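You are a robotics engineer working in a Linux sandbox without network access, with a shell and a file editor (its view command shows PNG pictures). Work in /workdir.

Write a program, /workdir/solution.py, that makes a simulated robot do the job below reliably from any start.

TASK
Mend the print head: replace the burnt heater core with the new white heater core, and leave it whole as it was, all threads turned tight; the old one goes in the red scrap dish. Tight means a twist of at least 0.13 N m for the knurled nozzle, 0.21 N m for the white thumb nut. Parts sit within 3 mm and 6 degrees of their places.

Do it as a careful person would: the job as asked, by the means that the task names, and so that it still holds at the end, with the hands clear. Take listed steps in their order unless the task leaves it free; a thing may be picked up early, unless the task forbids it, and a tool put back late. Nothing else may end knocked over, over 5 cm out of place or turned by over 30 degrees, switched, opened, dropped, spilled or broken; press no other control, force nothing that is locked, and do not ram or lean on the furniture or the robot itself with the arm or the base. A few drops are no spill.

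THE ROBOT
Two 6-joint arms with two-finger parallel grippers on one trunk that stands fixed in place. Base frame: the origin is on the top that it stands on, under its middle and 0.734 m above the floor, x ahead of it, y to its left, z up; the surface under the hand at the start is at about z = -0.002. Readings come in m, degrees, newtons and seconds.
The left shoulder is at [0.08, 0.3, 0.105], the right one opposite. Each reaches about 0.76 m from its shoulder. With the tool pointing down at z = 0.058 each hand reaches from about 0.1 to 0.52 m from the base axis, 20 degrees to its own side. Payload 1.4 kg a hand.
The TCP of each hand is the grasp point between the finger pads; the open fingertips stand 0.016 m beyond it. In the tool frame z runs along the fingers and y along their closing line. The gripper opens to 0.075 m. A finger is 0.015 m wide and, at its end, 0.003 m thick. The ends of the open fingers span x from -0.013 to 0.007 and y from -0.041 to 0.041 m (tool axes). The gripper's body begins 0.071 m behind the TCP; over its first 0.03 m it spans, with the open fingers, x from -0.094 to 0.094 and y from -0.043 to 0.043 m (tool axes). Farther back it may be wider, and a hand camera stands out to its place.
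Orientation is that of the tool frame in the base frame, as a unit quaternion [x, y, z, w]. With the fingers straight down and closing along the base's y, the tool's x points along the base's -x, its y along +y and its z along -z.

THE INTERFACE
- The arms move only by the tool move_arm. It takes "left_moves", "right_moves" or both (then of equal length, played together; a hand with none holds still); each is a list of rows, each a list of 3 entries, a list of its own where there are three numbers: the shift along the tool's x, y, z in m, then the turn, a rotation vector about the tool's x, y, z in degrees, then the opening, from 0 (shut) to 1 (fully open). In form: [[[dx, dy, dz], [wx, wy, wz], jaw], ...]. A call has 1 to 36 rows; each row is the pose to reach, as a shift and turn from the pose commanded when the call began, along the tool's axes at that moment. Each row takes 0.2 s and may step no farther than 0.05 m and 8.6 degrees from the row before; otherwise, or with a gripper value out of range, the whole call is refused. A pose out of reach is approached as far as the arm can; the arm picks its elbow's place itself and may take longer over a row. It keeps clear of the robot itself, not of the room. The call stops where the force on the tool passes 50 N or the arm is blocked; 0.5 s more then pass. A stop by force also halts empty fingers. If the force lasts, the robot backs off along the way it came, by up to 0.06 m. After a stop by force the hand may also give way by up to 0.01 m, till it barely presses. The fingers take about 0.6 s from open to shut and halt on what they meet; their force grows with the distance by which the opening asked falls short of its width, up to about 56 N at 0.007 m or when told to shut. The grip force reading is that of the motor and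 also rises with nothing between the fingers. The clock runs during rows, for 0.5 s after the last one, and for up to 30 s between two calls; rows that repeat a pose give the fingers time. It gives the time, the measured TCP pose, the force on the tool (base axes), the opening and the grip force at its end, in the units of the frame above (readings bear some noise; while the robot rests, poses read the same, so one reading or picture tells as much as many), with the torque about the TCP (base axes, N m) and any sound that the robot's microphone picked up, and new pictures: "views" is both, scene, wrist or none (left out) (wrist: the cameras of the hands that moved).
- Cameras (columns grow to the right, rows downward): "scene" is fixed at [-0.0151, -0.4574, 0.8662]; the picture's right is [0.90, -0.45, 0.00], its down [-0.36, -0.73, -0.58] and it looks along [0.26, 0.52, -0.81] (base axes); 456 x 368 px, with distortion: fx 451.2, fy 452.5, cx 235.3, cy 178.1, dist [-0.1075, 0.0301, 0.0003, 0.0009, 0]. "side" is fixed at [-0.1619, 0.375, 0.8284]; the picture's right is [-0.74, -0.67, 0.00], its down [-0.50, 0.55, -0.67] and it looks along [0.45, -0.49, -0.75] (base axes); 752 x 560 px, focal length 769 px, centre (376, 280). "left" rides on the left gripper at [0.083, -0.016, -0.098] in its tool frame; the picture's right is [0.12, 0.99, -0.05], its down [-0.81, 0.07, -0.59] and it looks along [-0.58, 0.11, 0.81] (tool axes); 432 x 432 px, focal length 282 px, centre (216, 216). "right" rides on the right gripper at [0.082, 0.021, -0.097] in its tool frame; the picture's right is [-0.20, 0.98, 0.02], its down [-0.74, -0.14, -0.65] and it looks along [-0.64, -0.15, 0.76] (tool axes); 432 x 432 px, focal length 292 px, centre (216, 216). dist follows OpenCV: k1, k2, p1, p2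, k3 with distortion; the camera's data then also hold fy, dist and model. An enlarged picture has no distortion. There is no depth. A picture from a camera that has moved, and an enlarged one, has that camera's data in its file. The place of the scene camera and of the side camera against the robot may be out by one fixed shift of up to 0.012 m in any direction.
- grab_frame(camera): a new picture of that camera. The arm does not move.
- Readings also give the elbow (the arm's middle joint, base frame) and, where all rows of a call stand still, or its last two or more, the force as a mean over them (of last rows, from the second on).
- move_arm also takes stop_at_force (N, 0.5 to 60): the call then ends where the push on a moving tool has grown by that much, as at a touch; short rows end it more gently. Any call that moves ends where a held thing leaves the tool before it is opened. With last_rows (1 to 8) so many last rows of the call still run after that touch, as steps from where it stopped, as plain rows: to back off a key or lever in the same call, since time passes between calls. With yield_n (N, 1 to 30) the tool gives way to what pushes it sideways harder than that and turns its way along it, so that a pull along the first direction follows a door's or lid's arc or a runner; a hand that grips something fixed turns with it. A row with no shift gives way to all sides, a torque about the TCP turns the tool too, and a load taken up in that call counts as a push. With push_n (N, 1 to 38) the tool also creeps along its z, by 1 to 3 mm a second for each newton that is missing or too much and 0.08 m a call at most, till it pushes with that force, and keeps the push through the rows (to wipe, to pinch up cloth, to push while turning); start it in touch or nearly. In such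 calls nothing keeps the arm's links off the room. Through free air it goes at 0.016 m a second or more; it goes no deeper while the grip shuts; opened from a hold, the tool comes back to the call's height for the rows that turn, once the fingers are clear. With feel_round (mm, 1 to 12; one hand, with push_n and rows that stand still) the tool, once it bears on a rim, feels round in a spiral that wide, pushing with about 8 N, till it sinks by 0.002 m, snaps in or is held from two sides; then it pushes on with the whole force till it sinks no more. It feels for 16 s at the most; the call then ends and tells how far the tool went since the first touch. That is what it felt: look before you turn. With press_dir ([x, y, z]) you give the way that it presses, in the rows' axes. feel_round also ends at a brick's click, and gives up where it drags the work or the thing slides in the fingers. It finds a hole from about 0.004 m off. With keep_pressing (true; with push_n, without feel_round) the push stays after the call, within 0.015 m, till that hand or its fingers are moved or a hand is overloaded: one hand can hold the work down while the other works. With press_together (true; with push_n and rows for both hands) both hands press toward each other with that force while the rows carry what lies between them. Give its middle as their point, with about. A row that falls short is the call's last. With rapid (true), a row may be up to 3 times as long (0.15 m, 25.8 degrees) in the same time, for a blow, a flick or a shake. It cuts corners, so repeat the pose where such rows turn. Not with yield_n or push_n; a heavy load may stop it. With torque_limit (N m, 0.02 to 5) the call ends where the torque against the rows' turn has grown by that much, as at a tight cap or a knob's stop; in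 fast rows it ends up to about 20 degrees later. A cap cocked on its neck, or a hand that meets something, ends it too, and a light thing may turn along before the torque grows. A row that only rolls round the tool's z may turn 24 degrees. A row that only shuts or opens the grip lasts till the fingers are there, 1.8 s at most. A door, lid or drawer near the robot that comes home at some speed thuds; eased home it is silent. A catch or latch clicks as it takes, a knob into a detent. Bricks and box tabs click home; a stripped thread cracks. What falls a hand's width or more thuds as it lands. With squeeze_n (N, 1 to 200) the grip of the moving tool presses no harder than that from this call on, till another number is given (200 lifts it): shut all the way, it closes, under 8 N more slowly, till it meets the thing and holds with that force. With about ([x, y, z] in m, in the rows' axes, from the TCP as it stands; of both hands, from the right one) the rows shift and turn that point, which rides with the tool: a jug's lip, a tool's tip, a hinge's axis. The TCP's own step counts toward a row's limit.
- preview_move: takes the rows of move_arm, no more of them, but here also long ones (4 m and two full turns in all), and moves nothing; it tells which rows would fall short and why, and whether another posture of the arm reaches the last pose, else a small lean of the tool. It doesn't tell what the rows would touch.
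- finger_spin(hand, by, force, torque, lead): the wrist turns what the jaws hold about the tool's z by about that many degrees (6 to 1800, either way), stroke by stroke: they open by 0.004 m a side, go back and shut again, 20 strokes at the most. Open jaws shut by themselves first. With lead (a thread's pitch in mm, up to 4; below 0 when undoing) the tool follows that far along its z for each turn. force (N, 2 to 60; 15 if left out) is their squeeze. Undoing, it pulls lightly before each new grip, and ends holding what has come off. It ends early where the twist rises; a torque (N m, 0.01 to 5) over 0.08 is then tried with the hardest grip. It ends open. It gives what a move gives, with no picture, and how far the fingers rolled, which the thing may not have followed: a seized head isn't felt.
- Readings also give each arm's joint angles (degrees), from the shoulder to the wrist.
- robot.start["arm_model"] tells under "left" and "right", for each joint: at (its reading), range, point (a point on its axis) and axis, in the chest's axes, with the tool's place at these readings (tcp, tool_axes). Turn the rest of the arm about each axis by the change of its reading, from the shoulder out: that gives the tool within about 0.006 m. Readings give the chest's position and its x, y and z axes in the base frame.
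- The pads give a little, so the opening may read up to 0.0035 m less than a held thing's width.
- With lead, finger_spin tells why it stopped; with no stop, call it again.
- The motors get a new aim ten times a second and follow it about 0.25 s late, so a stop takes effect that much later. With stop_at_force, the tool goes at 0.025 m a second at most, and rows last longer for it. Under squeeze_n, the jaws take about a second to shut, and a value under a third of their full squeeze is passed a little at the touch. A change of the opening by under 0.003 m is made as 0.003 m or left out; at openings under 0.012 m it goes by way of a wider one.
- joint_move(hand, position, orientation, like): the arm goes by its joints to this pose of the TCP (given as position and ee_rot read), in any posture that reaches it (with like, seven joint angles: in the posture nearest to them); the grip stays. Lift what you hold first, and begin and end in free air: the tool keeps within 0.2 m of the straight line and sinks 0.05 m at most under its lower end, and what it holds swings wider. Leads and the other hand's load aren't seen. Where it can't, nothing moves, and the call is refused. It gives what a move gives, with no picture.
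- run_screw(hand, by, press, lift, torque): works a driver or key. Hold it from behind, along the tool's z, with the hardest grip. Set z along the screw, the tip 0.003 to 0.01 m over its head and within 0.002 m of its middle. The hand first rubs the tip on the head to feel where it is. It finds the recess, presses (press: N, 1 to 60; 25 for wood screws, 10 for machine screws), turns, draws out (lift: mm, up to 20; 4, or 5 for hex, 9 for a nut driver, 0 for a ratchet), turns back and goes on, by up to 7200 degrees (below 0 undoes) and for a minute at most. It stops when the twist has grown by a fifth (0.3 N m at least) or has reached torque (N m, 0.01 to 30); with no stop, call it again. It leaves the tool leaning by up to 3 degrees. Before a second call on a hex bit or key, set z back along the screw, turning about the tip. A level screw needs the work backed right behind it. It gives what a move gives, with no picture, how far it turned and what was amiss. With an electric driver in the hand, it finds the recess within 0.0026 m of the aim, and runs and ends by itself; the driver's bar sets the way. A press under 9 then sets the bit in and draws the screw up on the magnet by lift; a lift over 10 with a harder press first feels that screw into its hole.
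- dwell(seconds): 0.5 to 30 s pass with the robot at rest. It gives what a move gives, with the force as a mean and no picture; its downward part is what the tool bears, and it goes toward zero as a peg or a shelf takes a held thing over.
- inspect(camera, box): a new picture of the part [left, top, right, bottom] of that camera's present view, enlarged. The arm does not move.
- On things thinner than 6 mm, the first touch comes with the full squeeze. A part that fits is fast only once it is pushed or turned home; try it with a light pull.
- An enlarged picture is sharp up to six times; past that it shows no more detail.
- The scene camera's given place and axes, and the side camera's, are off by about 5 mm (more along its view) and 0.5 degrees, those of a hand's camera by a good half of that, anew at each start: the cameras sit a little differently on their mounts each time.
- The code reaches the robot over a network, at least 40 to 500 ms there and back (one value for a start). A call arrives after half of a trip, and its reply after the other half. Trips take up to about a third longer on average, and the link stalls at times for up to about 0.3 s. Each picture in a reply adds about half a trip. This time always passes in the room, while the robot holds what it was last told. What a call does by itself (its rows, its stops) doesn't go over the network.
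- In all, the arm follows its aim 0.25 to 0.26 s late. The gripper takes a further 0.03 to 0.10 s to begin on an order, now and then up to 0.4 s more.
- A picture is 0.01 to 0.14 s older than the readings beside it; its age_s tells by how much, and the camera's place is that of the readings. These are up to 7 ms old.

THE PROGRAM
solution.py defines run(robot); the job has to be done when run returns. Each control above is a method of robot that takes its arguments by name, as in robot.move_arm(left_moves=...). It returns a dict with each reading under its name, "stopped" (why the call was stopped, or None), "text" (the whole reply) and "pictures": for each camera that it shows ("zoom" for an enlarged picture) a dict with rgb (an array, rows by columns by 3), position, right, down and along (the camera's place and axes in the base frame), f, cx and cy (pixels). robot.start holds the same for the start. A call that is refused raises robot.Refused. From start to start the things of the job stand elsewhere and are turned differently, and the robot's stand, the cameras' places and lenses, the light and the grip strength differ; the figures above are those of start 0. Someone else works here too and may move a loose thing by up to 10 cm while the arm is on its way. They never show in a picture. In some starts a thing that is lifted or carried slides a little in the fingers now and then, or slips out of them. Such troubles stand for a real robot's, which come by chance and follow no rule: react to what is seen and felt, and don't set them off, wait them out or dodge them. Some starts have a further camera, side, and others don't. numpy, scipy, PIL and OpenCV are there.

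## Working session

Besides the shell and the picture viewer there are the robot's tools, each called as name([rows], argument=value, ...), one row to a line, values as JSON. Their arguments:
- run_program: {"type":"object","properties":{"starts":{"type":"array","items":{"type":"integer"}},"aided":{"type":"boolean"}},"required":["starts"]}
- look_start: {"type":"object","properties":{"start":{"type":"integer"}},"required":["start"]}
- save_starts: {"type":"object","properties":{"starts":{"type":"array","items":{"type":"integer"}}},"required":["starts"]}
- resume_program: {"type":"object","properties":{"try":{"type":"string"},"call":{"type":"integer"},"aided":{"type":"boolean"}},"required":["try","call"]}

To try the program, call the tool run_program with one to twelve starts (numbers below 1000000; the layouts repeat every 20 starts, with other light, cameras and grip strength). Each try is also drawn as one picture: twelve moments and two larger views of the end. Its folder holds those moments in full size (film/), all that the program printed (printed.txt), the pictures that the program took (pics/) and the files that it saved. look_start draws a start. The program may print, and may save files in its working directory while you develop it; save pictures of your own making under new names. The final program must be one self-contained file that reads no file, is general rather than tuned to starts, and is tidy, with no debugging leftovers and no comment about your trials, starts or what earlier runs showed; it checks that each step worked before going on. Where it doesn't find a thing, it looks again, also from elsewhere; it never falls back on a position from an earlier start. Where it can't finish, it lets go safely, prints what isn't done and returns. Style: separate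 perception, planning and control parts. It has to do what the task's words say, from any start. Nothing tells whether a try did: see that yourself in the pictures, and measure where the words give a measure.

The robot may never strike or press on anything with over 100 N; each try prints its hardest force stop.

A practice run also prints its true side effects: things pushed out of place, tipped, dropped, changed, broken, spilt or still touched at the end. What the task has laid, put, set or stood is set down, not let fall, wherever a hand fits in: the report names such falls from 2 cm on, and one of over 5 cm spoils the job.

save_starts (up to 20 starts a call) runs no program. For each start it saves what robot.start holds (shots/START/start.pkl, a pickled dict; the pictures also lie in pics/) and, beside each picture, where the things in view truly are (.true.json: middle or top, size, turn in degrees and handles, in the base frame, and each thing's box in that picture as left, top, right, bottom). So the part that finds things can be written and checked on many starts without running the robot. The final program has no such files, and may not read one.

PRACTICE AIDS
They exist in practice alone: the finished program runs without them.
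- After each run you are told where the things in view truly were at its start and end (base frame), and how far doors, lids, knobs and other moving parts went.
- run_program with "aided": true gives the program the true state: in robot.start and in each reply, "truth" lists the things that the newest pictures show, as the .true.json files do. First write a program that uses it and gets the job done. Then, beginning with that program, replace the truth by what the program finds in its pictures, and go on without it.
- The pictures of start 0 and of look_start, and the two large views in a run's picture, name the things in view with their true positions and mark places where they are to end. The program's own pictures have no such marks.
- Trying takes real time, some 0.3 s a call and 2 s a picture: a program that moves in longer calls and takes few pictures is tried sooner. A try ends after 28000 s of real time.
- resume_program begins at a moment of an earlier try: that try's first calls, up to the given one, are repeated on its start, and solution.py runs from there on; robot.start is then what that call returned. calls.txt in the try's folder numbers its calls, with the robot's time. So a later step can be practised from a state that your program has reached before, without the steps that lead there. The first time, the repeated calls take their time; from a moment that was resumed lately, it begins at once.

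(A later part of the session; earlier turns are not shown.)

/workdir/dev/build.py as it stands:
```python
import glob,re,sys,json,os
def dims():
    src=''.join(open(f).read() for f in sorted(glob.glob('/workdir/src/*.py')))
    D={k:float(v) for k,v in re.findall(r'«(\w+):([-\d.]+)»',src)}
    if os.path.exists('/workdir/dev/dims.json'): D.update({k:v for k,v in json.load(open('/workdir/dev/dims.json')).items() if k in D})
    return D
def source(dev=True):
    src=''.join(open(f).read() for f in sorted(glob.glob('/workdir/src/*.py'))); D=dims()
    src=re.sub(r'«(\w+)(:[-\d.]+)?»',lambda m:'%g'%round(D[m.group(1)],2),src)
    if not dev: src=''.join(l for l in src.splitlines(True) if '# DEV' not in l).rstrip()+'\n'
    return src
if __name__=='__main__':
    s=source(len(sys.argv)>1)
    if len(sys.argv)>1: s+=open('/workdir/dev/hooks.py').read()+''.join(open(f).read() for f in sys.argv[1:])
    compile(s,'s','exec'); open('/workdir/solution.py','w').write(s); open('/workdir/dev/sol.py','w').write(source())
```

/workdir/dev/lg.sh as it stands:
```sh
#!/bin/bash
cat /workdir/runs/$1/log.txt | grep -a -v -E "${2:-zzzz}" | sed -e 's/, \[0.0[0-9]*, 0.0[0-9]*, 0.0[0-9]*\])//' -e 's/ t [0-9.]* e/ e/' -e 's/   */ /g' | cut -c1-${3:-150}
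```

```bash
cd /workdir && cat dev/t7.py dev/show.py; sed -n 1,40p dev/bundle2.py
```

```text
from bundle2 import *
ims=[]
for r in sys.argv[1:]:
    L=[p for p in load(r) if p.name.startswith('survey')][:6]; s=L[0].state; w=World(); w.head,w.width,w.height=s['head'],s['width'],s['height']
    m=BenchMap(L,(60,300 if s['side']=='left' else -300),w); H=(m.rooms<0).sum(0)
    im=cv2.applyColorMap((H*9).astype(np.uint8),cv2.COLORMAP_JET)[::-1,::-1,::-1][:170]; ims.append((r,cv2.resize(im,None,fx=1.5,fy=1.5,interpolation=0)))
montage(ims,3)
# show.py RUN sel cols size : pictures with their fitted outlines; sel = regex on name, or list like 3,5-9
from bundle2 import *
L=load(sys.argv[1]); sel=sys.argv[2]
if re.fullmatch(r'[\d,-]+',sel): idx=[i for s in sel.split(',') for i in range(int(s.split('-')[0]),int(s.split('-')[-1])+1) if i<len(L)]
else: idx=[i for i,p in enumerate(L) if re.search(sel,p.name)]
montage([('%d %s'%(i,L[i].name),draw(L[i],getattr(L[i],'fits',{}).values())) for i in idx],int(sys.argv[3]),size=int(sys.argv[4]))
import sys,re,glob,json,pickle,numpy as np,cv2
sys.path.insert(0,'/workdir/dev')
import build,sol
from sol import *
sol.log=lambda *a:None
from mont import montage,gam
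SRC=compile(re.sub(r'«(\w+)(:[-\d.]+)?»',lambda m:"D['%s']"%m.group(1),open('/workdir/src/21_shapes.py').read()),'s','exec')
def models(D):
    g=dict(vars(sol),D=D); exec(SRC,g)
    B=dict(g['SHAPES'])
    for n in g['SEATS']: B['seated '+n]=[Solid(s.colour,s.points+g['SEATS'][n],s.weight) for s in g['SHAPES'][n]]
    return B
def load(run):
    L=[]
    for d in pickle.load(open('/workdir/runs/'+run+'/log.pkl','rb')):
        p=Picture.__new__(Picture); p.__dict__.update(d); L.append(p)
        for k in ('woody','clear'):
            if k in d: setattr(p,k,np.unpackbits(d[k])[:p.rgb[...,0].size].reshape(p.rgb.shape[:2])>0)
    return L
def bundle(blocks,G,SIG,D,DSIG,reaches):
    """blocks: dict(pic,poses(G)->dict,names,use)"""
    D0=dict(D); dn=list(DSIG); off={}; n=len(dn)
    for k in SIG: off[k]=n; n+=len(G[k])
    for reach in reaches:
        B=models(D); V={k:np.vstack([S.points for S in B[k]]) for k in B}; dV={k:[] for k in B}
        for nme in dn:
            B2=models({**D,nme:D[nme]+.01})
            for k in B: dV[k].append((np.vstack([S.points for S in B2[k]])-V[k])/.01)
        lin=[]
        for b in blocks:
            P=b['poses'](G); pic=b['pic']; items=[(S,P[k],k) for k in P for S in B[k]]; st=np.cumsum([0]+[len(i[0].points) for i in items]); dv=np.concatenate([np.array(dV[k]).reshape(len(dn),len(V[k]),3) for k in P],1)
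            O=outline(pic,items,b['use']); O['seen'],g=find_edges(pic.rgb.astype(np.float32),O,reach); o=subset(O,g); O['good']=g
            grp=[(k,np.flatnonzero(o['body']==k)) for k in b['use']]
            def res(P,X):
                Y=np.empty_like(X)
                for k,i in grp: Y[...,i,:]=apply(P[k],X[...,i,:])
                return ((pic.project(Y)-o['seen'])*o['normal']).sum(-1)
            r=res(P,o['point']); t=o['t']
            dX=dv[:,st[o['solid']]+o['i']]*(1-t)+dv[:,st[o['solid']]+o['j']]*t
            J=list((res(P,o['point']+.01*dX)-r)/.01); idx=list(range(len(dn)))
```

```bash
cd /workdir && sed -i "/unused local/d" dev/check.py && python3 dev/build.py dev/full.py
```

```text
(no output)
```

run_program(starts=[1,12,13], aided=true)

```text
start 1: the program ran to its end; ended at 655 s after 319 calls; force stops 0; side effects: none; picture: runs/024_start1/film.png
truly, at the start (base frame, m): white heater core middle [0.306, 0.015, -0.001], turned -44.0 degrees; black fan duct middle [0.208, -0.076, 0.076], turned -101.0 degrees; silicone cover middle [0.21, -0.064, 0.079], turned -101.0 degrees; white thumb nut middle [0.202, -0.101, 0.087], turned -101.0 degrees; red scrap dish top [0.174, -0.195, -0.003], turned -103.0 degrees; fan bracket middle [0.379, 0.226, 0.002], turned 2.0 degrees; yellow thumb nut middle [0.257, 0.278, 0.0], turned -90.0 degrees; print head leaflet middle [0.516, -0.156, 0.119], turned -96.0 degrees; control board leaflet middle [0.588, 0.316, 0.119], turned -101.0 degrees; distilled water bottle middle [0.305, -0.487, 0.085], turned 131.0 degrees; blue heat sink middle [0.222, 0.372, 0.006], turned -106.0 degrees; blue heat sink middle [0.208, 0.327, 0.006], turned -106.0 degrees; stepper driver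 middle [0.347, 0.479, -0.002], turned -134.0 degrees; heat sink strip middle [0.227, 0.395, -0.003], turned -106.0 degrees; blue heat sink middle [0.235, 0.417, 0.006], turned -106.0 degrees; stepper driver middle [0.435, 0.495, -0.002], turned -143.0 degrees
truly, at the end (base frame, m): white heater core middle [0.328, -0.063, -0.001], turned 36.0 degrees; black fan duct middle [0.144, 0.044, -0.002], turned -113.0 degrees; knurled nozzle middle [0.296, -0.153, 0.001], turned -152.0 degrees; silicone cover middle [0.266, -0.287, 0.005], turned -141.0 degrees; white thumb nut middle [0.282, -0.213, 0.0], turned -24.0 degrees; burnt heater core middle [0.173, -0.197, 0.003], turned -12.0 degrees; red scrap dish top [0.174, -0.195, -0.003], turned -103.0 degrees; yellow thumb nut middle [0.257, 0.278, 0.0], turned -90.0 degrees; fan bracket middle [0.379, 0.226, 0.002], turned 2.0 degrees; blue heat sink middle [0.208, 0.327, 0.006], turned -106.0 degrees; blue heat sink middle [0.222, 0.372, 0.006], turned -106.0 degrees; print head leaflet middle [0.516, -0.156, 0.119], turned -96.0 degrees; blue heat sink middle [0.235, 0.417, 0.006], turned -106.0 degrees; control board leaflet middle [0.588, 0.316, 0.119], turned -101.0 degrees; heat sink strip middle [0.227, 0.395, -0.003], turned -106.0 degrees; yellow thumb nut middle [0.201, 0.204, 0.0], turned -86.0 degrees
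Stopped: the new core does not sit well in the fingers.  Not done: fit the new core; fit the nozzle; fit the cover; fit the duct; fit the nut.

start 12: the program ran to its end; ended at 523 s after 313 calls; force stops 0; side effects: none; picture: runs/024_start12/film.png
truly, at the start (base frame, m): white heater core middle [0.249, 0.092, 0.0], turned 77.0 degrees; black fan duct middle [0.218, -0.095, 0.072], turned -98.0 degrees; silicone cover middle [0.219, -0.084, 0.075], turned -98.0 degrees; white thumb nut middle [0.215, -0.119, 0.083], turned -164.0 degrees; red scrap dish top [0.092, -0.099, -0.002], turned -121.0 degrees; print head leaflet middle [0.473, -0.244, 0.11], turned -90.0 degrees; control board leaflet middle [0.56, 0.301, 0.11], turned -98.0 degrees; stepper driver middle [0.397, 0.42, -0.001], turned -59.0 degrees; fan bracket middle [0.345, 0.155, 0.002], turned -43.0 degrees; blue heat sink middle [0.239, 0.285, 0.006], turned -92.0 degrees; blue heat sink middle [0.241, 0.329, 0.006], turned -92.0 degrees; heat sink strip middle [0.24, 0.352, -0.003], turned -92.0 degrees; yellow thumb nut middle [0.232, 0.143, 0.0], turned -84.0 degrees; red scrap dish middle [0.092, -0.099, 0.004], turned -121.0 degrees
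truly, at the end (base frame, m): white heater core middle [0.157, -0.025, 0.0], turned 158.0 degrees; black fan duct middle [0.246, -0.256, -0.001], turned -105.0 degrees; silicone cover middle [0.219, 0.022, 0.006], turned -162.0 degrees; white thumb nut middle [0.158, 0.034, 0.0], turned -3.0 degrees; burnt heater core middle [0.085, -0.102, 0.003], turned -145.0 degrees; red scrap dish top [0.092, -0.099, -0.002], turned -121.0 degrees; blue heat sink middle [0.239, 0.285, 0.006], turned -92.0 degrees; blue heat sink middle [0.241, 0.329, 0.006], turned -92.0 degrees; blue heat sink middle [0.242, 0.374, 0.006], turned -92.0 degrees; control board leaflet middle [0.56, 0.301, 0.11], turned -98.0 degrees; heat sink strip middle [0.24, 0.352, -0.003], turned -92.0 degrees; yellow thumb nut middle [0.247, 0.216, 0.0], turned -89.0 degrees; blue heat sink middle [0.244, 0.418, 0.006], turned -92.0 degrees; red scrap dish middle [0.092, -0.099, 0.004], turned -121.0 degrees; stepper driver middle [0.341, 0.438, -0.001], turned -74.0 degrees; stepper driver middle [0.397, 0.42, -0.001], turned -59.0 degrees
Stopped: the new core does not sit well in the fingers.  Not done: fit the new core; fit the nozzle; fit the cover; fit the duct; fit the nut.

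start 13: the program ran to its end; ended at 1185 s after 714 calls; force stops 0; side effects: none; picture: runs/024_start13/film.png
truly, at the start (base frame, m): white heater core middle [0.53, 0.095, -0.003], turned 100.0 degrees; black fan duct middle [0.455, 0.079, 0.076], turned 174.0 degrees; knurled nozzle middle [0.467, 0.079, 0.086], turned -101.0 degrees; silicone cover middle [0.467, 0.079, 0.079], turned 174.0 degrees; white thumb nut middle [0.429, 0.083, 0.088], turned -9.0 degrees; red scrap dish top [0.345, 0.207, -0.005], turned -169.0 degrees; print head leaflet middle [0.387, -0.16, 0.123], turned -179.0 degrees; red scrap dish middle [0.345, 0.207, 0.002], turned -169.0 degrees; fan bracket middle [0.745, -0.067, -0.001], turned -111.0 degrees; yellow thumb nut middle [0.744, 0.041, -0.003], turned -159.0 degrees
truly, at the end (base frame, m): white heater core middle [0.53, 0.095, -0.003], turned 100.0 degrees; black fan duct middle [0.205, 0.074, -0.004], turned 131.0 degrees; knurled nozzle middle [0.423, 0.289, -0.001], turned 120.0 degrees; silicone cover middle [0.258, 0.138, 0.003], turned -152.0 degrees; white thumb nut middle [0.304, 0.095, -0.003], turned 63.0 degrees; burnt heater core middle [0.36, 0.318, -0.003], turned -120.0 degrees; red scrap dish top [0.345, 0.207, -0.005], turned -169.0 degrees; print head leaflet middle [0.387, -0.16, 0.123], turned -179.0 degrees; red scrap dish middle [0.345, 0.207, 0.002], turned -169.0 degrees
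Stopped: the dish is not to be found.  Not done: put the old core in the dish; fit the new core; fit the nozzle; fit the cover; fit the duct; fit the nut.
```

```bash
cd /workdir && dev/lg.sh 024_start1 'head |mount|cal ' 150 | sed -n '/CHECKPOINT 3/,$p' | head -190
```

```text
[64 p26] CHECKPOINT 3 call 64 t 118.90
[64 p26] stroke nut [(105, 0)] 105 0
[67 p26] route [3, 18, 32, 50]
[71 p28] fit nut 0.86 0.84 [-0. -0. -0.6 0. -0. 0. ]
[71 p28] line up nut -0.60 [-0.31 -0.85 9.3 0.07 -0.29 -0.08] bias [-0.44 -0.4 0.27 0.29 -0.38 -0.01]
[74 p29] fit nut 0.78 0.78 [-0. -0. 0.07 0.01 -0. 0. ]
[74 p29] line up nut -0.52 [ 0.32 0.26 0.06 -0.11 0.35 -0. ] bias [ 0.47 -0.78 0.43 0.39 -0.23 -0.19]
[77 p29] pull 7 0.32
[79 p30] fit nut 0.76 0.80 [-0. -0. 0.4 0. -0. 0. ]
[79 p30] line up nut -0.12 [-0.45 1.29 0.55 -0.05 -0.23 0.25] bias [ 0.08 -0.21 0.18 0.38 -0.4 -0.04]
[83 p30] pull 7 0.16
[85 p31] fit nut 0.79 0.80 [-0. -0.01 0.51 0.01 -0. 0. ]
[85 p31] line up nut 0.39 [-0.14 0.85 0.69 0.06 0.01 -0.13] bias [ 0.19 -0.56 0.33 0.34 -0.22 -0.06]
[89 p31] pull 7 0.03
[91 p32] fit nut 0.77 0.80 [-0.01 -0.01 0.38 0.01 -0. 0. ]
[91 p32] line up nut 0.77 [-0.37 1.09 1.61 0.03 -0.11 0.19] bias [-0.13 -0.31 0.44 0.36 -0.24 0. ]
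[96 p32] pull 7 0.24
[98 p33] fit nut 0.80 0.80 [-0.01 -0.01 0.41 0.01 -0. 0. ]
[98 p33] line up nut 1.18 [ 0.35 0.54 0.71 0.08 -0.18 0.02] bias [-0.28 -0.19 0.26 0.29 -0.27 -0.06]
[101 p33] pull 7 0.28
[103 p34] fit nut 0.81 0.78 [-0.01 -0.01 0.46 0.01 -0.01 0. ]
[103 p34] line up nut 1.64 [-0.28 0.59 0.21 -0.02 -0.09 -0.01] bias [-0.24 -0.32 0.3 0.41 -0.25 0.06]
[106 p34] pull 7 0.27
[108 p35] fit nut 0.80 0.78 [-0.01 -0.01 0.5 0.01 -0. 0. ]
[108 p35] line up nut 2.14 [-0.12 0.54 0.78 -0.06 -0.24 -0.23] bias [-0.28 -0.17 0.29 0.31 -0.26 -0.06]
[111 p35] pull 7 0.44
[113 p36] fit nut 0.78 0.77 [-0.01 -0.01 0.34 0.01 -0.01 0. ]
[113 p36] line up nut 2.48 [ 0.18 -0.03 1.2 0.13 -0.14 -0.03] bias [-0.06 -0.37 0.24 0.3 -0.33 -0.06]
[117 p36] pull 7 0.17
[119 p37] fit nut 0.84 0.78 [-0.01 -0.01 0.33 0.01 -0. 0. ]
[119 p37] line up nut 2.81 [-0.4 0.42 0.17 -0.01 -0.03 0.13] bias [-0.05 -0.31 -0.26 0.27 -0.27 -0.05]
[122 p37] pull 7 -0.05
[124 p38] fit nut 0.84 0.78 [-0.01 -0.01 0.51 0.01 -0. 0. ]
[124 p38] line up nut 3.32 [-0.32 0.9 1.26 0.01 -0.09 0.18] bias [-0.09 -0.41 0.34 0.34 -0.22 -0.01]
[128 p38] pull 7 0.29
[130 p39] fit nut 0.80 0.80 [-0.01 -0.01 0.46 0.01 -0. -0. ]
[130 p39] line up nut 3.78 [-0.36 1.69 1.37 0.1 -0.35 0.15] bias [-0.43 -0.01 0.23 0.38 -0.32 0.07]
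[134 p39] pull 7 5.39
[135 p39] pull 15 13.37
[137 p40] fit nut 0.32 -1.00 [ 0.64 -0.02 0. -0.01 -0.39 0. ]
[137 p40] TROUBLE empt
 return action(*arguments)
 File "solution.py", line 1618, in remove
 worker.take_off(name)
 ~~~~~~~~~~~~~~~^^^^^^
 File "solution.py", line 1467, in take_off
 self.eye.see_held()
 ~~~~~~~~~~~~~~~~~^^
 File "solution.py", line 709, in see_held
 raise Trouble(f'the {world.held} does not sit well in the fingers')
<run_path>.Trouble: the nut does not sit well in the fingers

[139 p40] best cost 3.54 lean 0.07 q [ 30.59 2.01 128.12 47.87 90.11 -53.93]
[139 p40] route [11, 35, 57, 74]
[141 p41] spot 0.72 1.00
[145 p41] set down nut [ 0.34 1.24 -0.65 0.01 -0.2 -0.29]
[148 p41] STEP take off the duct
[148 p41] CHECKPOINT 4 call 148 t 321.90
[148 p41] best cost 1.93 lean 0.00 q [ 62.97 9.51 101.85 66.53 90.05 -28.45]
[148 p41] route [12, 34, 58, 76]
[152 p43] fit duct 0.90 0.89 [ 0.01 -0. -0.01 -0. -0.01 -0.02]
[152 p43] line up duct -0.01 [ 1.44 -0.39 9.64 -0.13 -0.06 -0.21] bias [ 1.05 -0.78 -0.37 -0.31 0.13 -0.25]
[154 p44] fit duct 0.91 0.86 [ 0.01 -0.01 0.02 0. -0.01 -0.03]
[154 p44] line up duct 0.00 [-0.05 0.56 0.57 -0.11 0.11 0.07] bias [ 1.14 -0.5 -0.36 -0.2 0.06 -0.12]
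[156 p44] pull 8 [ 0.15 -0.21 6.89 -0.27 0.11 0.07] [-0.3 0.1 -0.6] 41.80
[157 p44] pull 14 [ 0.26 0.41 12.38 -0.27 0.11 -0.09] [ 0.1 -0.1 -1. ] 41.80
[158 p44] pull 20 [ 0.08 0.23 18.19 -0.35 0.19 0.07] [ 0.4 -0.4 -1. ] 41.80
[159 p44] pull 26 [-0.12 -0.65 24.4 -0.35 0.19 0.07] [-0.2 0. 0. ] 41.80
[162 p45] fit duct 0.90 -1.00 [-0.12 -0.16 -0.24 0. 0.5 0.32]
[162 p45] TROUBLE mpt
 return action(*arguments)
 File "solution.py", line 1618, in remove
 worker.take_off(name)
 ~~~~~~~~~~~~~~~^^^^^^
 File "solution.py", line 1467, in take_off
 self.eye.see_held()
 ~~~~~~~~~~~~~~~~~^^
 File "solution.py", line 709, in see_held
 raise Trouble(f'the {world.held} does not sit well in the fingers')
<run_path>.Trouble: the duct does not sit well in the fingers

[164 p45] best cost 4.59 lean 0.04 q [77.49 33.78 85.75 58.37 90.02 -2.29]
[164 p45] route [10, 25, 35, 52]
[166 p46] spot 0.08 1.00
[171 p46] set down duct [-0.17 0.94 1.06 0.31 0.14 -0.13]
[174 p46] STEP take off the cover
[174 p46] CHECKPOINT 5 call 174 t 367.10
[174 p46] best cost 0.45 lean 0.00 q [ 57.05 10.3 100.72 66.88 90.05 10.63]
[174 p46] route [12, 29, 44, 61]
[178 p48] fit cover 0.95 0.89 [ 0.01 0.01 -0.03 0.02 0.01 -0. ]
[178 p48] line up cover -0.03 [-0.28 0.52 10.86 0.25 -0.23 -0.04] bias [ 0.36 -0.48 0.32 0.13 0.04 0.08]
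[181 p49] fit cover 0.96 0.88 [-0. 0. -0.01 0.01 0. -0. ]
[181 p49] line up cover -0.04 [ 0.87 -0.52 0.68 -0.07 -0.19 -0.17] bias [ 1.03 -1.02 0.28 0.11 -0.04 -0.06]
[184 p49] pull 8 [-0.2 -0.69 0.47 -0.5 0.24 -0.07] [-1.4 -2.6 -6. ] 24.10
[185 p49] pull 14 [-0.17 -0.64 0.67 -1.08 0.74 -0.07] [-1.2 -2.5 -7.5] 24.10
[186 p49] pull 20 [-0.46 -0.44 0.99 -1.23 0.8 0.03] [ -1.9 -5.3 -14.1] 24.10
[187 p49] REPLY move_arm None ['heard: pop']
[187 p49] pull 26 [ 0.72 0.45 25.18 -0.06 0.07 -0.07] [ 0. 0.6 -0.3] 24.50
[188 p49] pull 32 [ 0.25 -0.13 30.81 -0.31 0.08 0.04] [-0.3 0.3 0. ] 24.50
[191 p50] fit cover 0.87 -1.00 [-0.29 -0.21 0.06 -0.02 -1.02 0. ]
[191 p50] TROUBLE pt
 return action(*arguments)
 File "solution.py", line 1618, in remove
 worker.take_off(name)
 ~~~~~~~~~~~~~~~^^^^^^
 File "solution.py", line 1467, in take_off
 self.eye.see_held()
 ~~~~~~~~~~~~~~~~~^^
 File "solution.py", line 709, in see_held
 raise Trouble(f'the {world.held} does not sit well in the fingers')
<run_path>.Trouble: the cover does not sit well in the fingers

[193 p50] best cost 5.47 lean 0.04 q [ 3.86 -0.97 130.64 48.3 90.09 -2.18]
[193 p50] route [17, 39, 61, 78]
[195 p51] spot 0.72 1.00
[200 p51] set down cover [ 0.71 -0.83 -1.4 -0.06 -0.2 -0.14]
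[203 p51] STEP take off the nozzle
[203 p51] CHECKPOINT 6 call 203 t 420.40
[203 p51] stroke nozzle [(105, 0)] 105 0
[203 p51] route [15, 40, 63, 80]
[207 p53] fit nozzle 1.00 0.88 [-0.03 -0.03 1.21 0.01 -0.01 -0. ]
[207 p53] line up nozzle 1.21 [-0.55 0.21 9. 0.21 -0.31 0.01] bias [ 0.41 -0.99 0.24 0.48 -0.42 0.01]
[210 p54] fit nozzle 1.00 0.88 [-0.03 -0.03 0.33 0.01 -0.01 0. ]
[210 p54] line up nozzle 1.54 [ 0.11 -0.14 0.19 0.12 0.04 0.08] bias [ 0.02 -0.96 0.21 0.51 -0.37 0.09]
[213 p54] pull 7 0.22
[215 p55] fit nozzle 1.00 0.87 [-0.03 -0.03 0.33 0.01 -0.01 0. ]
[215 p55] line up nozzle 1.87 [ 1.27 0.45 0.04 0.23 0.02 -0.15] bias [ 0.08 -1.08 0.41 0.51 -0.35 0.07]
[219 p55] pull 7 0.37
[221 p56] fit nozzle 1.00 0.88 [-0.03 -0.03 0.72 0.01 -0.01 0. ]
[221 p56] line up nozzle 2.59 [0.71 0.55 0.87 0.24 0.07 0.17] bias [-0.19 -0.98 0.26 0.52 -0.31 0.13]
[225 p56] pull 7 0.29
[227 p57] fit nozzle 0.97 0.88 [-0.04 -0.03 0.45 0.01 -0.01 0. ]
[227 p57] line up nozzle 3.04 [ 1.37 0.39 1.17 0.07 0.06 -0.3 ] bias [-0.02 -0.84 0.41 0.46 -0.35 0.07]
[232 p57] pull 7 4.71
[233 p57] pull 15 13.08
[235 p58] fit nozzle 0.96 -1.00 [ 0.13 -0.15 0.02 -0.01 0.03 0. ]
[235 p58] TROUBLE t
 return action(*arguments)
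 File "solution.py", line 1618, in remove
 worker.take_off(name)
 ~~~~~~~~~~~~~~~^^^^^^
 File "solution.py", line 1467, in take_off
 self.eye.see_held()
 ~~~~~~~~~~~~~~~~~^^
 File "solution.py", line 709, in see_held
 raise Trouble(f'the {world.held} does not sit well in the fingers')
<run_path>.Trouble: the nozzle does not sit well in the fingers

[237 p58] best cost 6.41 lean 0.27 q [ 37.04 13.74 115.25 48.96 90.32 -28.19]
[237 p58] route [15, 39, 65, 86]
[239 p59] spot 0.72 1.00
[244 p59] set down nozzle [-0.31 0.69 0.03 0.2 -0.1 0.25]
[247 p59] STEP put the old core in the dish
[247 p59] CHECKPOINT 7 call 247 t 519.50
[247 p59] best cost 0.45 lean 0.00 q [ 57.05 10.41 101.46 66.03 90.05 10.63]
[247 p59] route [11, 39, 64, 84]
[251 p61] fit old core 0.64 0.62 [-0.01 0.02 -0. -0.01 -0.01 0. ]
[251 p61] line up old core -0.00 [ 1.05 -0.08 10.94 0.2 0.08 -0.1 ] bias [ 1.2 -0.9 0.26 0.22 0.03 -0.09]
[254 p62] fit old core 0.64 0.62 [-0.01 0.02 -0.08 -0.01 -0. 0. ]
[254 p62] line up old core -0.08 [ 0.26 0.29 -0.05 -0.15 -0.02 0.04] bias [ 0.99 -0.8 0.07 0.18 0.07 0.04]
[256 p62] pull 8 [-0.02 -0.29 6.19 -0.45 0.1 0.14] [ 1.2 0.5 -0.5] 17.30
[257 p62] pull 14 [-0.51 -0.26 12.22 -0.54 0.31 0.29] [ 1. 0.6 -0.9] 17.30
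[258 p62] pull 20 [ 0. 0.54 17.49 -0.5 0.21 0.19] [-0.2 0. -1.5] 17.30
[259 p62] pull 26 [-0.09 0.75 24.37 -0.35 0.15 0.19] [ 0.8 0. -0.3] 17.30
[262 p63] fit old core 0.64 -1.00 [-0.08 -0.17 0.09 -0.02 -0.06 -0. ]
[262 p63] TROUBLE 
 return action(*arguments)
 File "solution.py", line 1627, in scrap
 worker.take_off(name)
 ~~~~~~~~~~~~~~~^^^^^^
 File "solution.py", line 1467, in take_off
 self.eye.see_held()
 ~~~~~~~~~~~~~~~~~^^
 File "solution.py", line 709, in see_held
 raise Trouble(f'the {world.held} does not sit well in the fingers')
<run_path>.Trouble: the old core does not sit well in the fingers

[264 p63] best cost 13.93 lean 0.15 q [ 60.94 -22.25 147.12 53.02 90.17 -75.88]
[264 p63] route [10, 26, 42, 60]
[266 p64] spot 0.71 1.00
[271 p64] set down old core [ 0.6 0.32 -0.22 0.16 0.04 -0.1 ]
[274 p64] STEP fit the new core
[274 p64] CHECKPOINT 8 call 274 t 568.10
[274 p64] best cost 0.45 lean 0.00 q [ 57.05 10.41 101.46 66.03 90.05 10.63]
[274 p64] best cost 3.47 lean 0.00 q [47.8 35.56 82.84 59.46 90.05 52.51]
[274 p64] route [20, 50, 77, 95]
[276 p65] fit new core 0.98 0.82 [ 0.17 0.25 -1.41 -0. -0. -0. ]
[276 p65] fetch [299.19 15.82 -6.33] level -4.56 miss [ 0.7 0.92 -53.74 -0.14 0.11 0.06]
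[278 p66] fit new core 0.91 0.85 [-0.97 0.32 0.87 -0. -0. 0. ]
[278 p66] fetch [297.7 16.67 -5.47] level -4.56 miss [ -1.13 1.53 -24.96 0.18 -0.24 0.06]
```

View /workdir/runs/024_start1/film.png

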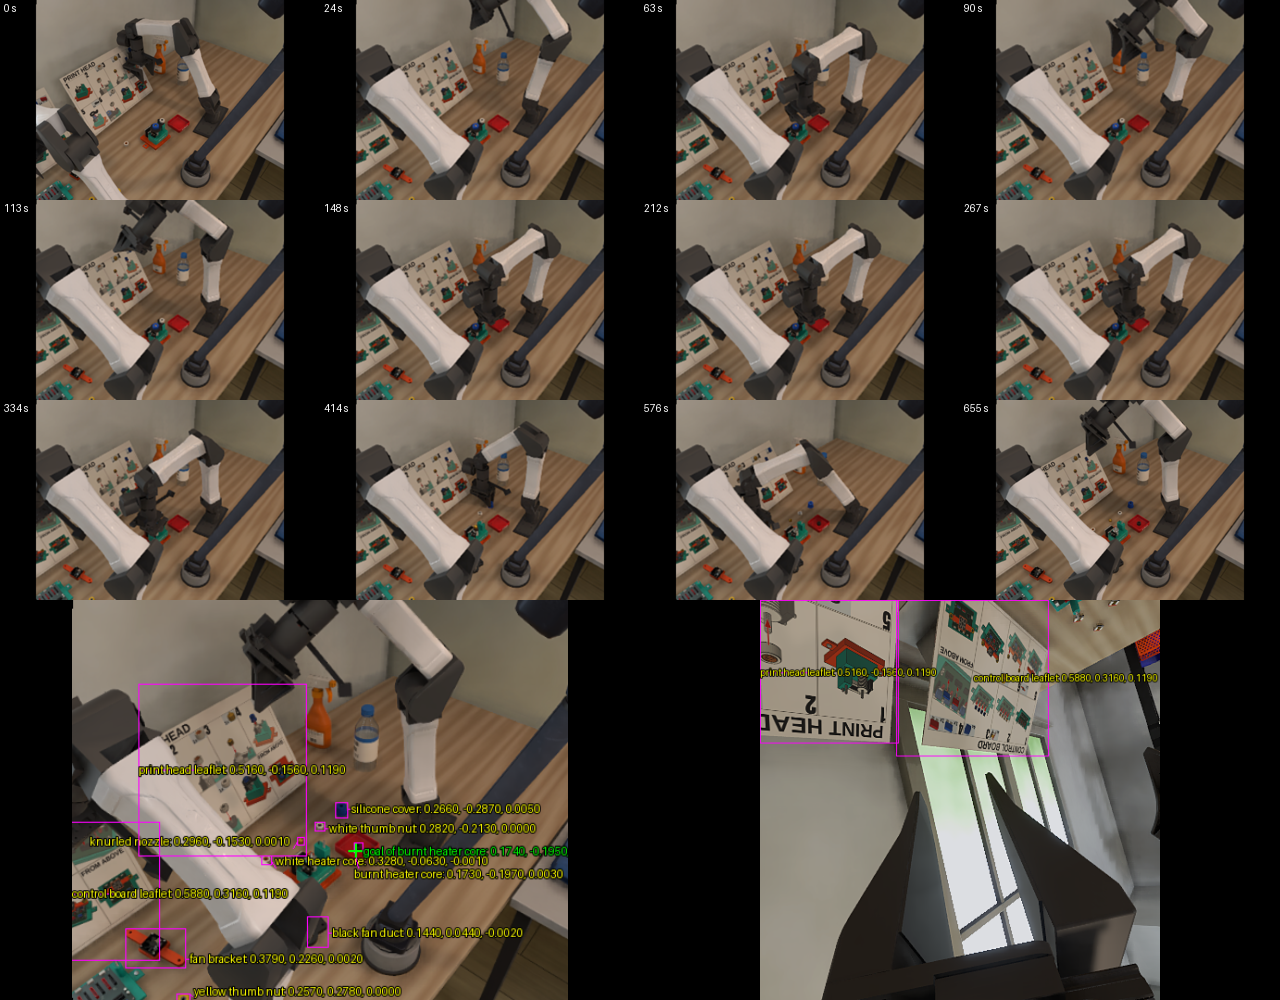

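```bash
cd /workdir && python3 dev/show.py 024_start1 'see_held' 4 380 && cp pics/a.png pics/b.png; python3 dev/show.py 024_start13 'see_held|spot' 5 300; dev/lg.sh 024_start13 'head |mount|cal |^ |^$|fit nut|line up nut|pull 7' 150 | sed -n '/CHECKPOINT 3/,$p' | grep -a -v -E "route|fit nozzle|line up nozzle" | head -90
```

```text
[71 p31] CHECKPOINT 3 call 71 t 105.00
[71 p31] stroke nut [(-15, 0), (-15, 5), (75, 10), (75, 15), (75, 20), (75, 28), (75, 36)] 75 10
[182 p51] pull 15 13.02
[184 p52] TROUBLE empt
<run_path>.Trouble: the nut does not sit well in the fingers
[186 p52] best cost 0.06 lean 9.92 q [ 40.98 14.07 113.56 41.6 89.83 -3.56]
[188 p53] spot 0.72 1.00
[193 p53] set down nut [ 1. -1.43 -2.37 -0.01 -0.57 0.08]
[196 p53] STEP take off the duct
[196 p53] CHECKPOINT 4 call 196 t 362.10
[196 p53] best cost 10.97 lean 15.00 q [29.25 39.65 58.22 66.63 93.9 11.79]
[200 p55] fit duct 0.91 0.87 [ 0.01 -0. -0.03 -0.01 0.05 -0.05]
[200 p55] line up duct -0.03 [-1.55 0.35 4.76 0.08 0.03 -0.11] bias [ 0.1 -0.79 0.02 0.3 -0.35 -0.18]
[203 p56] fit duct 0.89 0.87 [ 0. -0. -0.01 -0.01 0.04 -0.06]
[203 p56] line up duct -0.04 [-0.08 0.74 0.86 0.05 0.26 0.21] bias [ 0.72 -0.08 0.17 0.38 -0.38 -0.09]
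[208 p56] pull 8 [-0.27 0.09 7.78 -0.13 -0.42 -0.06] [-2. 0.3 -0.1] 43.30
[209 p56] pull 14 [-1.02 0.22 14.59 -0.13 -0.42 -0.06] [-1.1 0.6 -1.7] 43.30
[210 p56] pull 20 [-1.17 -0.24 22.4 -0.13 -0.43 -0.06] [-5.8 3.7 -3.6] 43.30
[211 p56] pull 26 [-1.51 0.18 27.61 -0.14 -0.43 -0.06] [-1.5 1.1 -1.1] 43.30
[214 p57] fit duct 0.92 -1.00 [-0.46 -0.05 -0.27 0.16 -0.3 0.57]
[214 p57] TROUBLE mpt
<run_path>.Trouble: the duct does not sit well in the fingers
[216 p57] best cost 7.86 lean 15.42 q [ 57.9 1.94 128.4 33.31 90.16 -2.15]
[218 p58] spot 0.70 1.00
[223 p58] set down duct [-0.08 -1.13 -1.5 -0.1 -0.31 0.15]
[226 p58] STEP take off the cover
[226 p58] CHECKPOINT 5 call 226 t 411.60
[226 p58] best cost 9.85 lean 15.00 q [ 28.57 41.75 54.25 72.42 79.26 -47.4 ]
[230 p60] fit cover 0.97 0.85 [-0.01 0. 0.07 -0.01 -0. 0. ]
[230 p60] line up cover 0.07 [-0.68 1.41 6.42 -0.08 0.16 0.14] bias [ 0.72 0.11 -0.61 -0.62 0.09 0.04]
[234 p61] fit cover 0.97 0.84 [-0. 0. 0.05 -0.01 -0. 0. ]
[234 p61] line up cover 0.12 [-0.25 0.98 0.51 0.04 -0. 0.25] bias [ 1.02 0.79 -0.76 -0.68 0.07 0.13]
[239 p61] pull 8 [-0.53 0.77 2.39 0.48 0.36 0.13] [-2.6 2.1 -4.6] 25.20
[240 p61] REPLY move_arm None ['heard: pop']
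[240 p61] pull 14 [ 0.36 0.33 12.52 0.3 -0.24 0.13] [-0.3 -0.1 -0.9] 25.30
[241 p61] pull 20 [-0.02 1.16 21.11 0.07 -0.33 0.29] [-3.9 1.6 -2. ] 25.20
[242 p61] pull 26 [ 0.34 -0.09 28.04 0.07 -0.35 0.14] [-2.3 0.8 -0.7] 25.30
[245 p62] fit cover 0.84 -1.00 [ 0.06 0.03 -0.04 -0.04 -1.58 0. ]
[245 p62] TROUBLE pt
<run_path>.Trouble: the cover does not sit well in the fingers
[247 p62] best cost 4.71 lean 14.85 q [ 39.79 -4.48 132.9 35.8 89.58 -3.66]
[249 p63] spot 0.72 1.00
[254 p63] set down cover [ 0.49 -2.65 -2.61 -0.27 -0.18 0.1 ]
[257 p63] STEP take off the nozzle
[257 p63] CHECKPOINT 6 call 257 t 464.90
[257 p63] stroke nozzle [(-15, 0), (-15, 5), (30, 10), (60, 15), (75, 20), (75, 28), (75, 36)] 75 20
[328 p77] pull 15 11.79
[330 p78] TROUBLE t
<run_path>.Trouble: the nozzle does not sit well in the fingers
[332 p78] best cost 5.77 lean 19.99 q [ 2.1 14.31 114.79 29.9 89.85 -3.84]
[334 p79] spot 0.72 1.00
[338 p79] set down nozzle [ 0.42 -0.04 -1.89 0.14 -0.31 0.06]
[341 p79] STEP put the old core in the dish
[341 p79] CHECKPOINT 7 call 341 t 629.80
[341 p79] best cost 8.25 lean 10.00 q [ 29.72 47.18 45.77 77.41 85.08 -31.87]
[345 p81] fit old core 0.71 0.57 [ 0.02 0.02 -0.17 -0.01 0.01 0. ]
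[345 p81] line up old core -0.17 [-1.09 -1.87 3.06 0.53 0.42 -0.12] bias [ 0.39 -0.16 -1.14 -0.12 0.07 0.02]
[349 p82] fit old core 0.83 0.50 [ 0.01 0.01 0.67 -0. 0. 0. ]
[349 p82] line up old core 0.50 [ 0.52 0.53 -0.18 -0.1 -0.01 -0.03] bias [ 0.63 -0.43 -0.43 -0.35 0.05 -0.01]
[351 p82] pull 8 [ 0.66 -0.42 8.45 -0.2 0.04 -0.14] [-3.1 1.5 -0.9] 18.10
[352 p82] pull 14 [ 0.22 0. 14.36 -0.1 -0.02 -0.13] [-2.7 1.6 -1.1] 18.10
[353 p82] pull 20 [ 0.27 -0.95 20.76 -0.32 -0.16 -0.12] [-2.8 1.1 -1.7] 18.10
[356 p83] fit old core 0.94 -1.00 [ 0.3 -0.02 0.9 0.01 3.93 -0. ]
[356 p83] TROUBLE 
<run_path>.Trouble: the old core does not sit well in the fingers
[358 p83] best cost 0.00 lean 10.24 q [ 18.17 9.78 118.43 40.71 89.81 -3.36]
[360 p84] spot 0.71 0.78
[383 p93] red [342.49 207.14] [90.27 90.8 ] 0.90
[383 p93] best cost 0.00 lean 10.24 q [ 18.24 9.8 118.41 40.71 89.81 -3.36]
[388 p94] spot 0.71 0.77
[411 p103] red [342.07 207.54] [91.38 90.3 ] 0.88
[411 p103] best cost 0.00 lean 10.24 q [ 18.19 9.69 118.53 40.69 89.81 -3.36]
[416 p104] spot 0.71 0.77
[439 p113] red [342.01 207.23] [90.92 89.96] 0.90
[439 p113] TROUBLE Traceback (most recent call last):
<run_path>.Trouble: the dish is not to be found
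[441 p113] best cost 0.00 lean 10.24 q [ 18.25 9.7 118.52 40.69 89.81 -3.36]
[446 p114] spot 0.71 0.73
[469 p123] red [342.09 207.32] [91.32 90.62] 0.91
[469 p123] best cost 0.00 lean 10.24 q [ 18.23 9.71 118.51 40.69 89.81 -3.36]
[474 p124] spot 0.71 0.71
[497 p133] red [341.71 207.61] [91.44 90.88] 0.87
[497 p133] best cost 0.00 lean 10.24 q [ 18.2 9.61 118.62 40.68 89.81 -3.37]
[502 p134] spot 0.71 0.74
[525 p143] red [341.8 207.09] [90.64 90.13] 0.86
[525 p143] TROUBLE Traceback (most recent call last):
<run_path>.Trouble: the dish is not to be found
[527 p143] best cost 0.00 lean 10.24 q [ 18.29 9.67 118.56 40.69 89.81 -3.36]
[532 p144] spot 0.71 0.81
[555 p153] red [342.33 207.46] [90.45 90.8 ] 0.89
```

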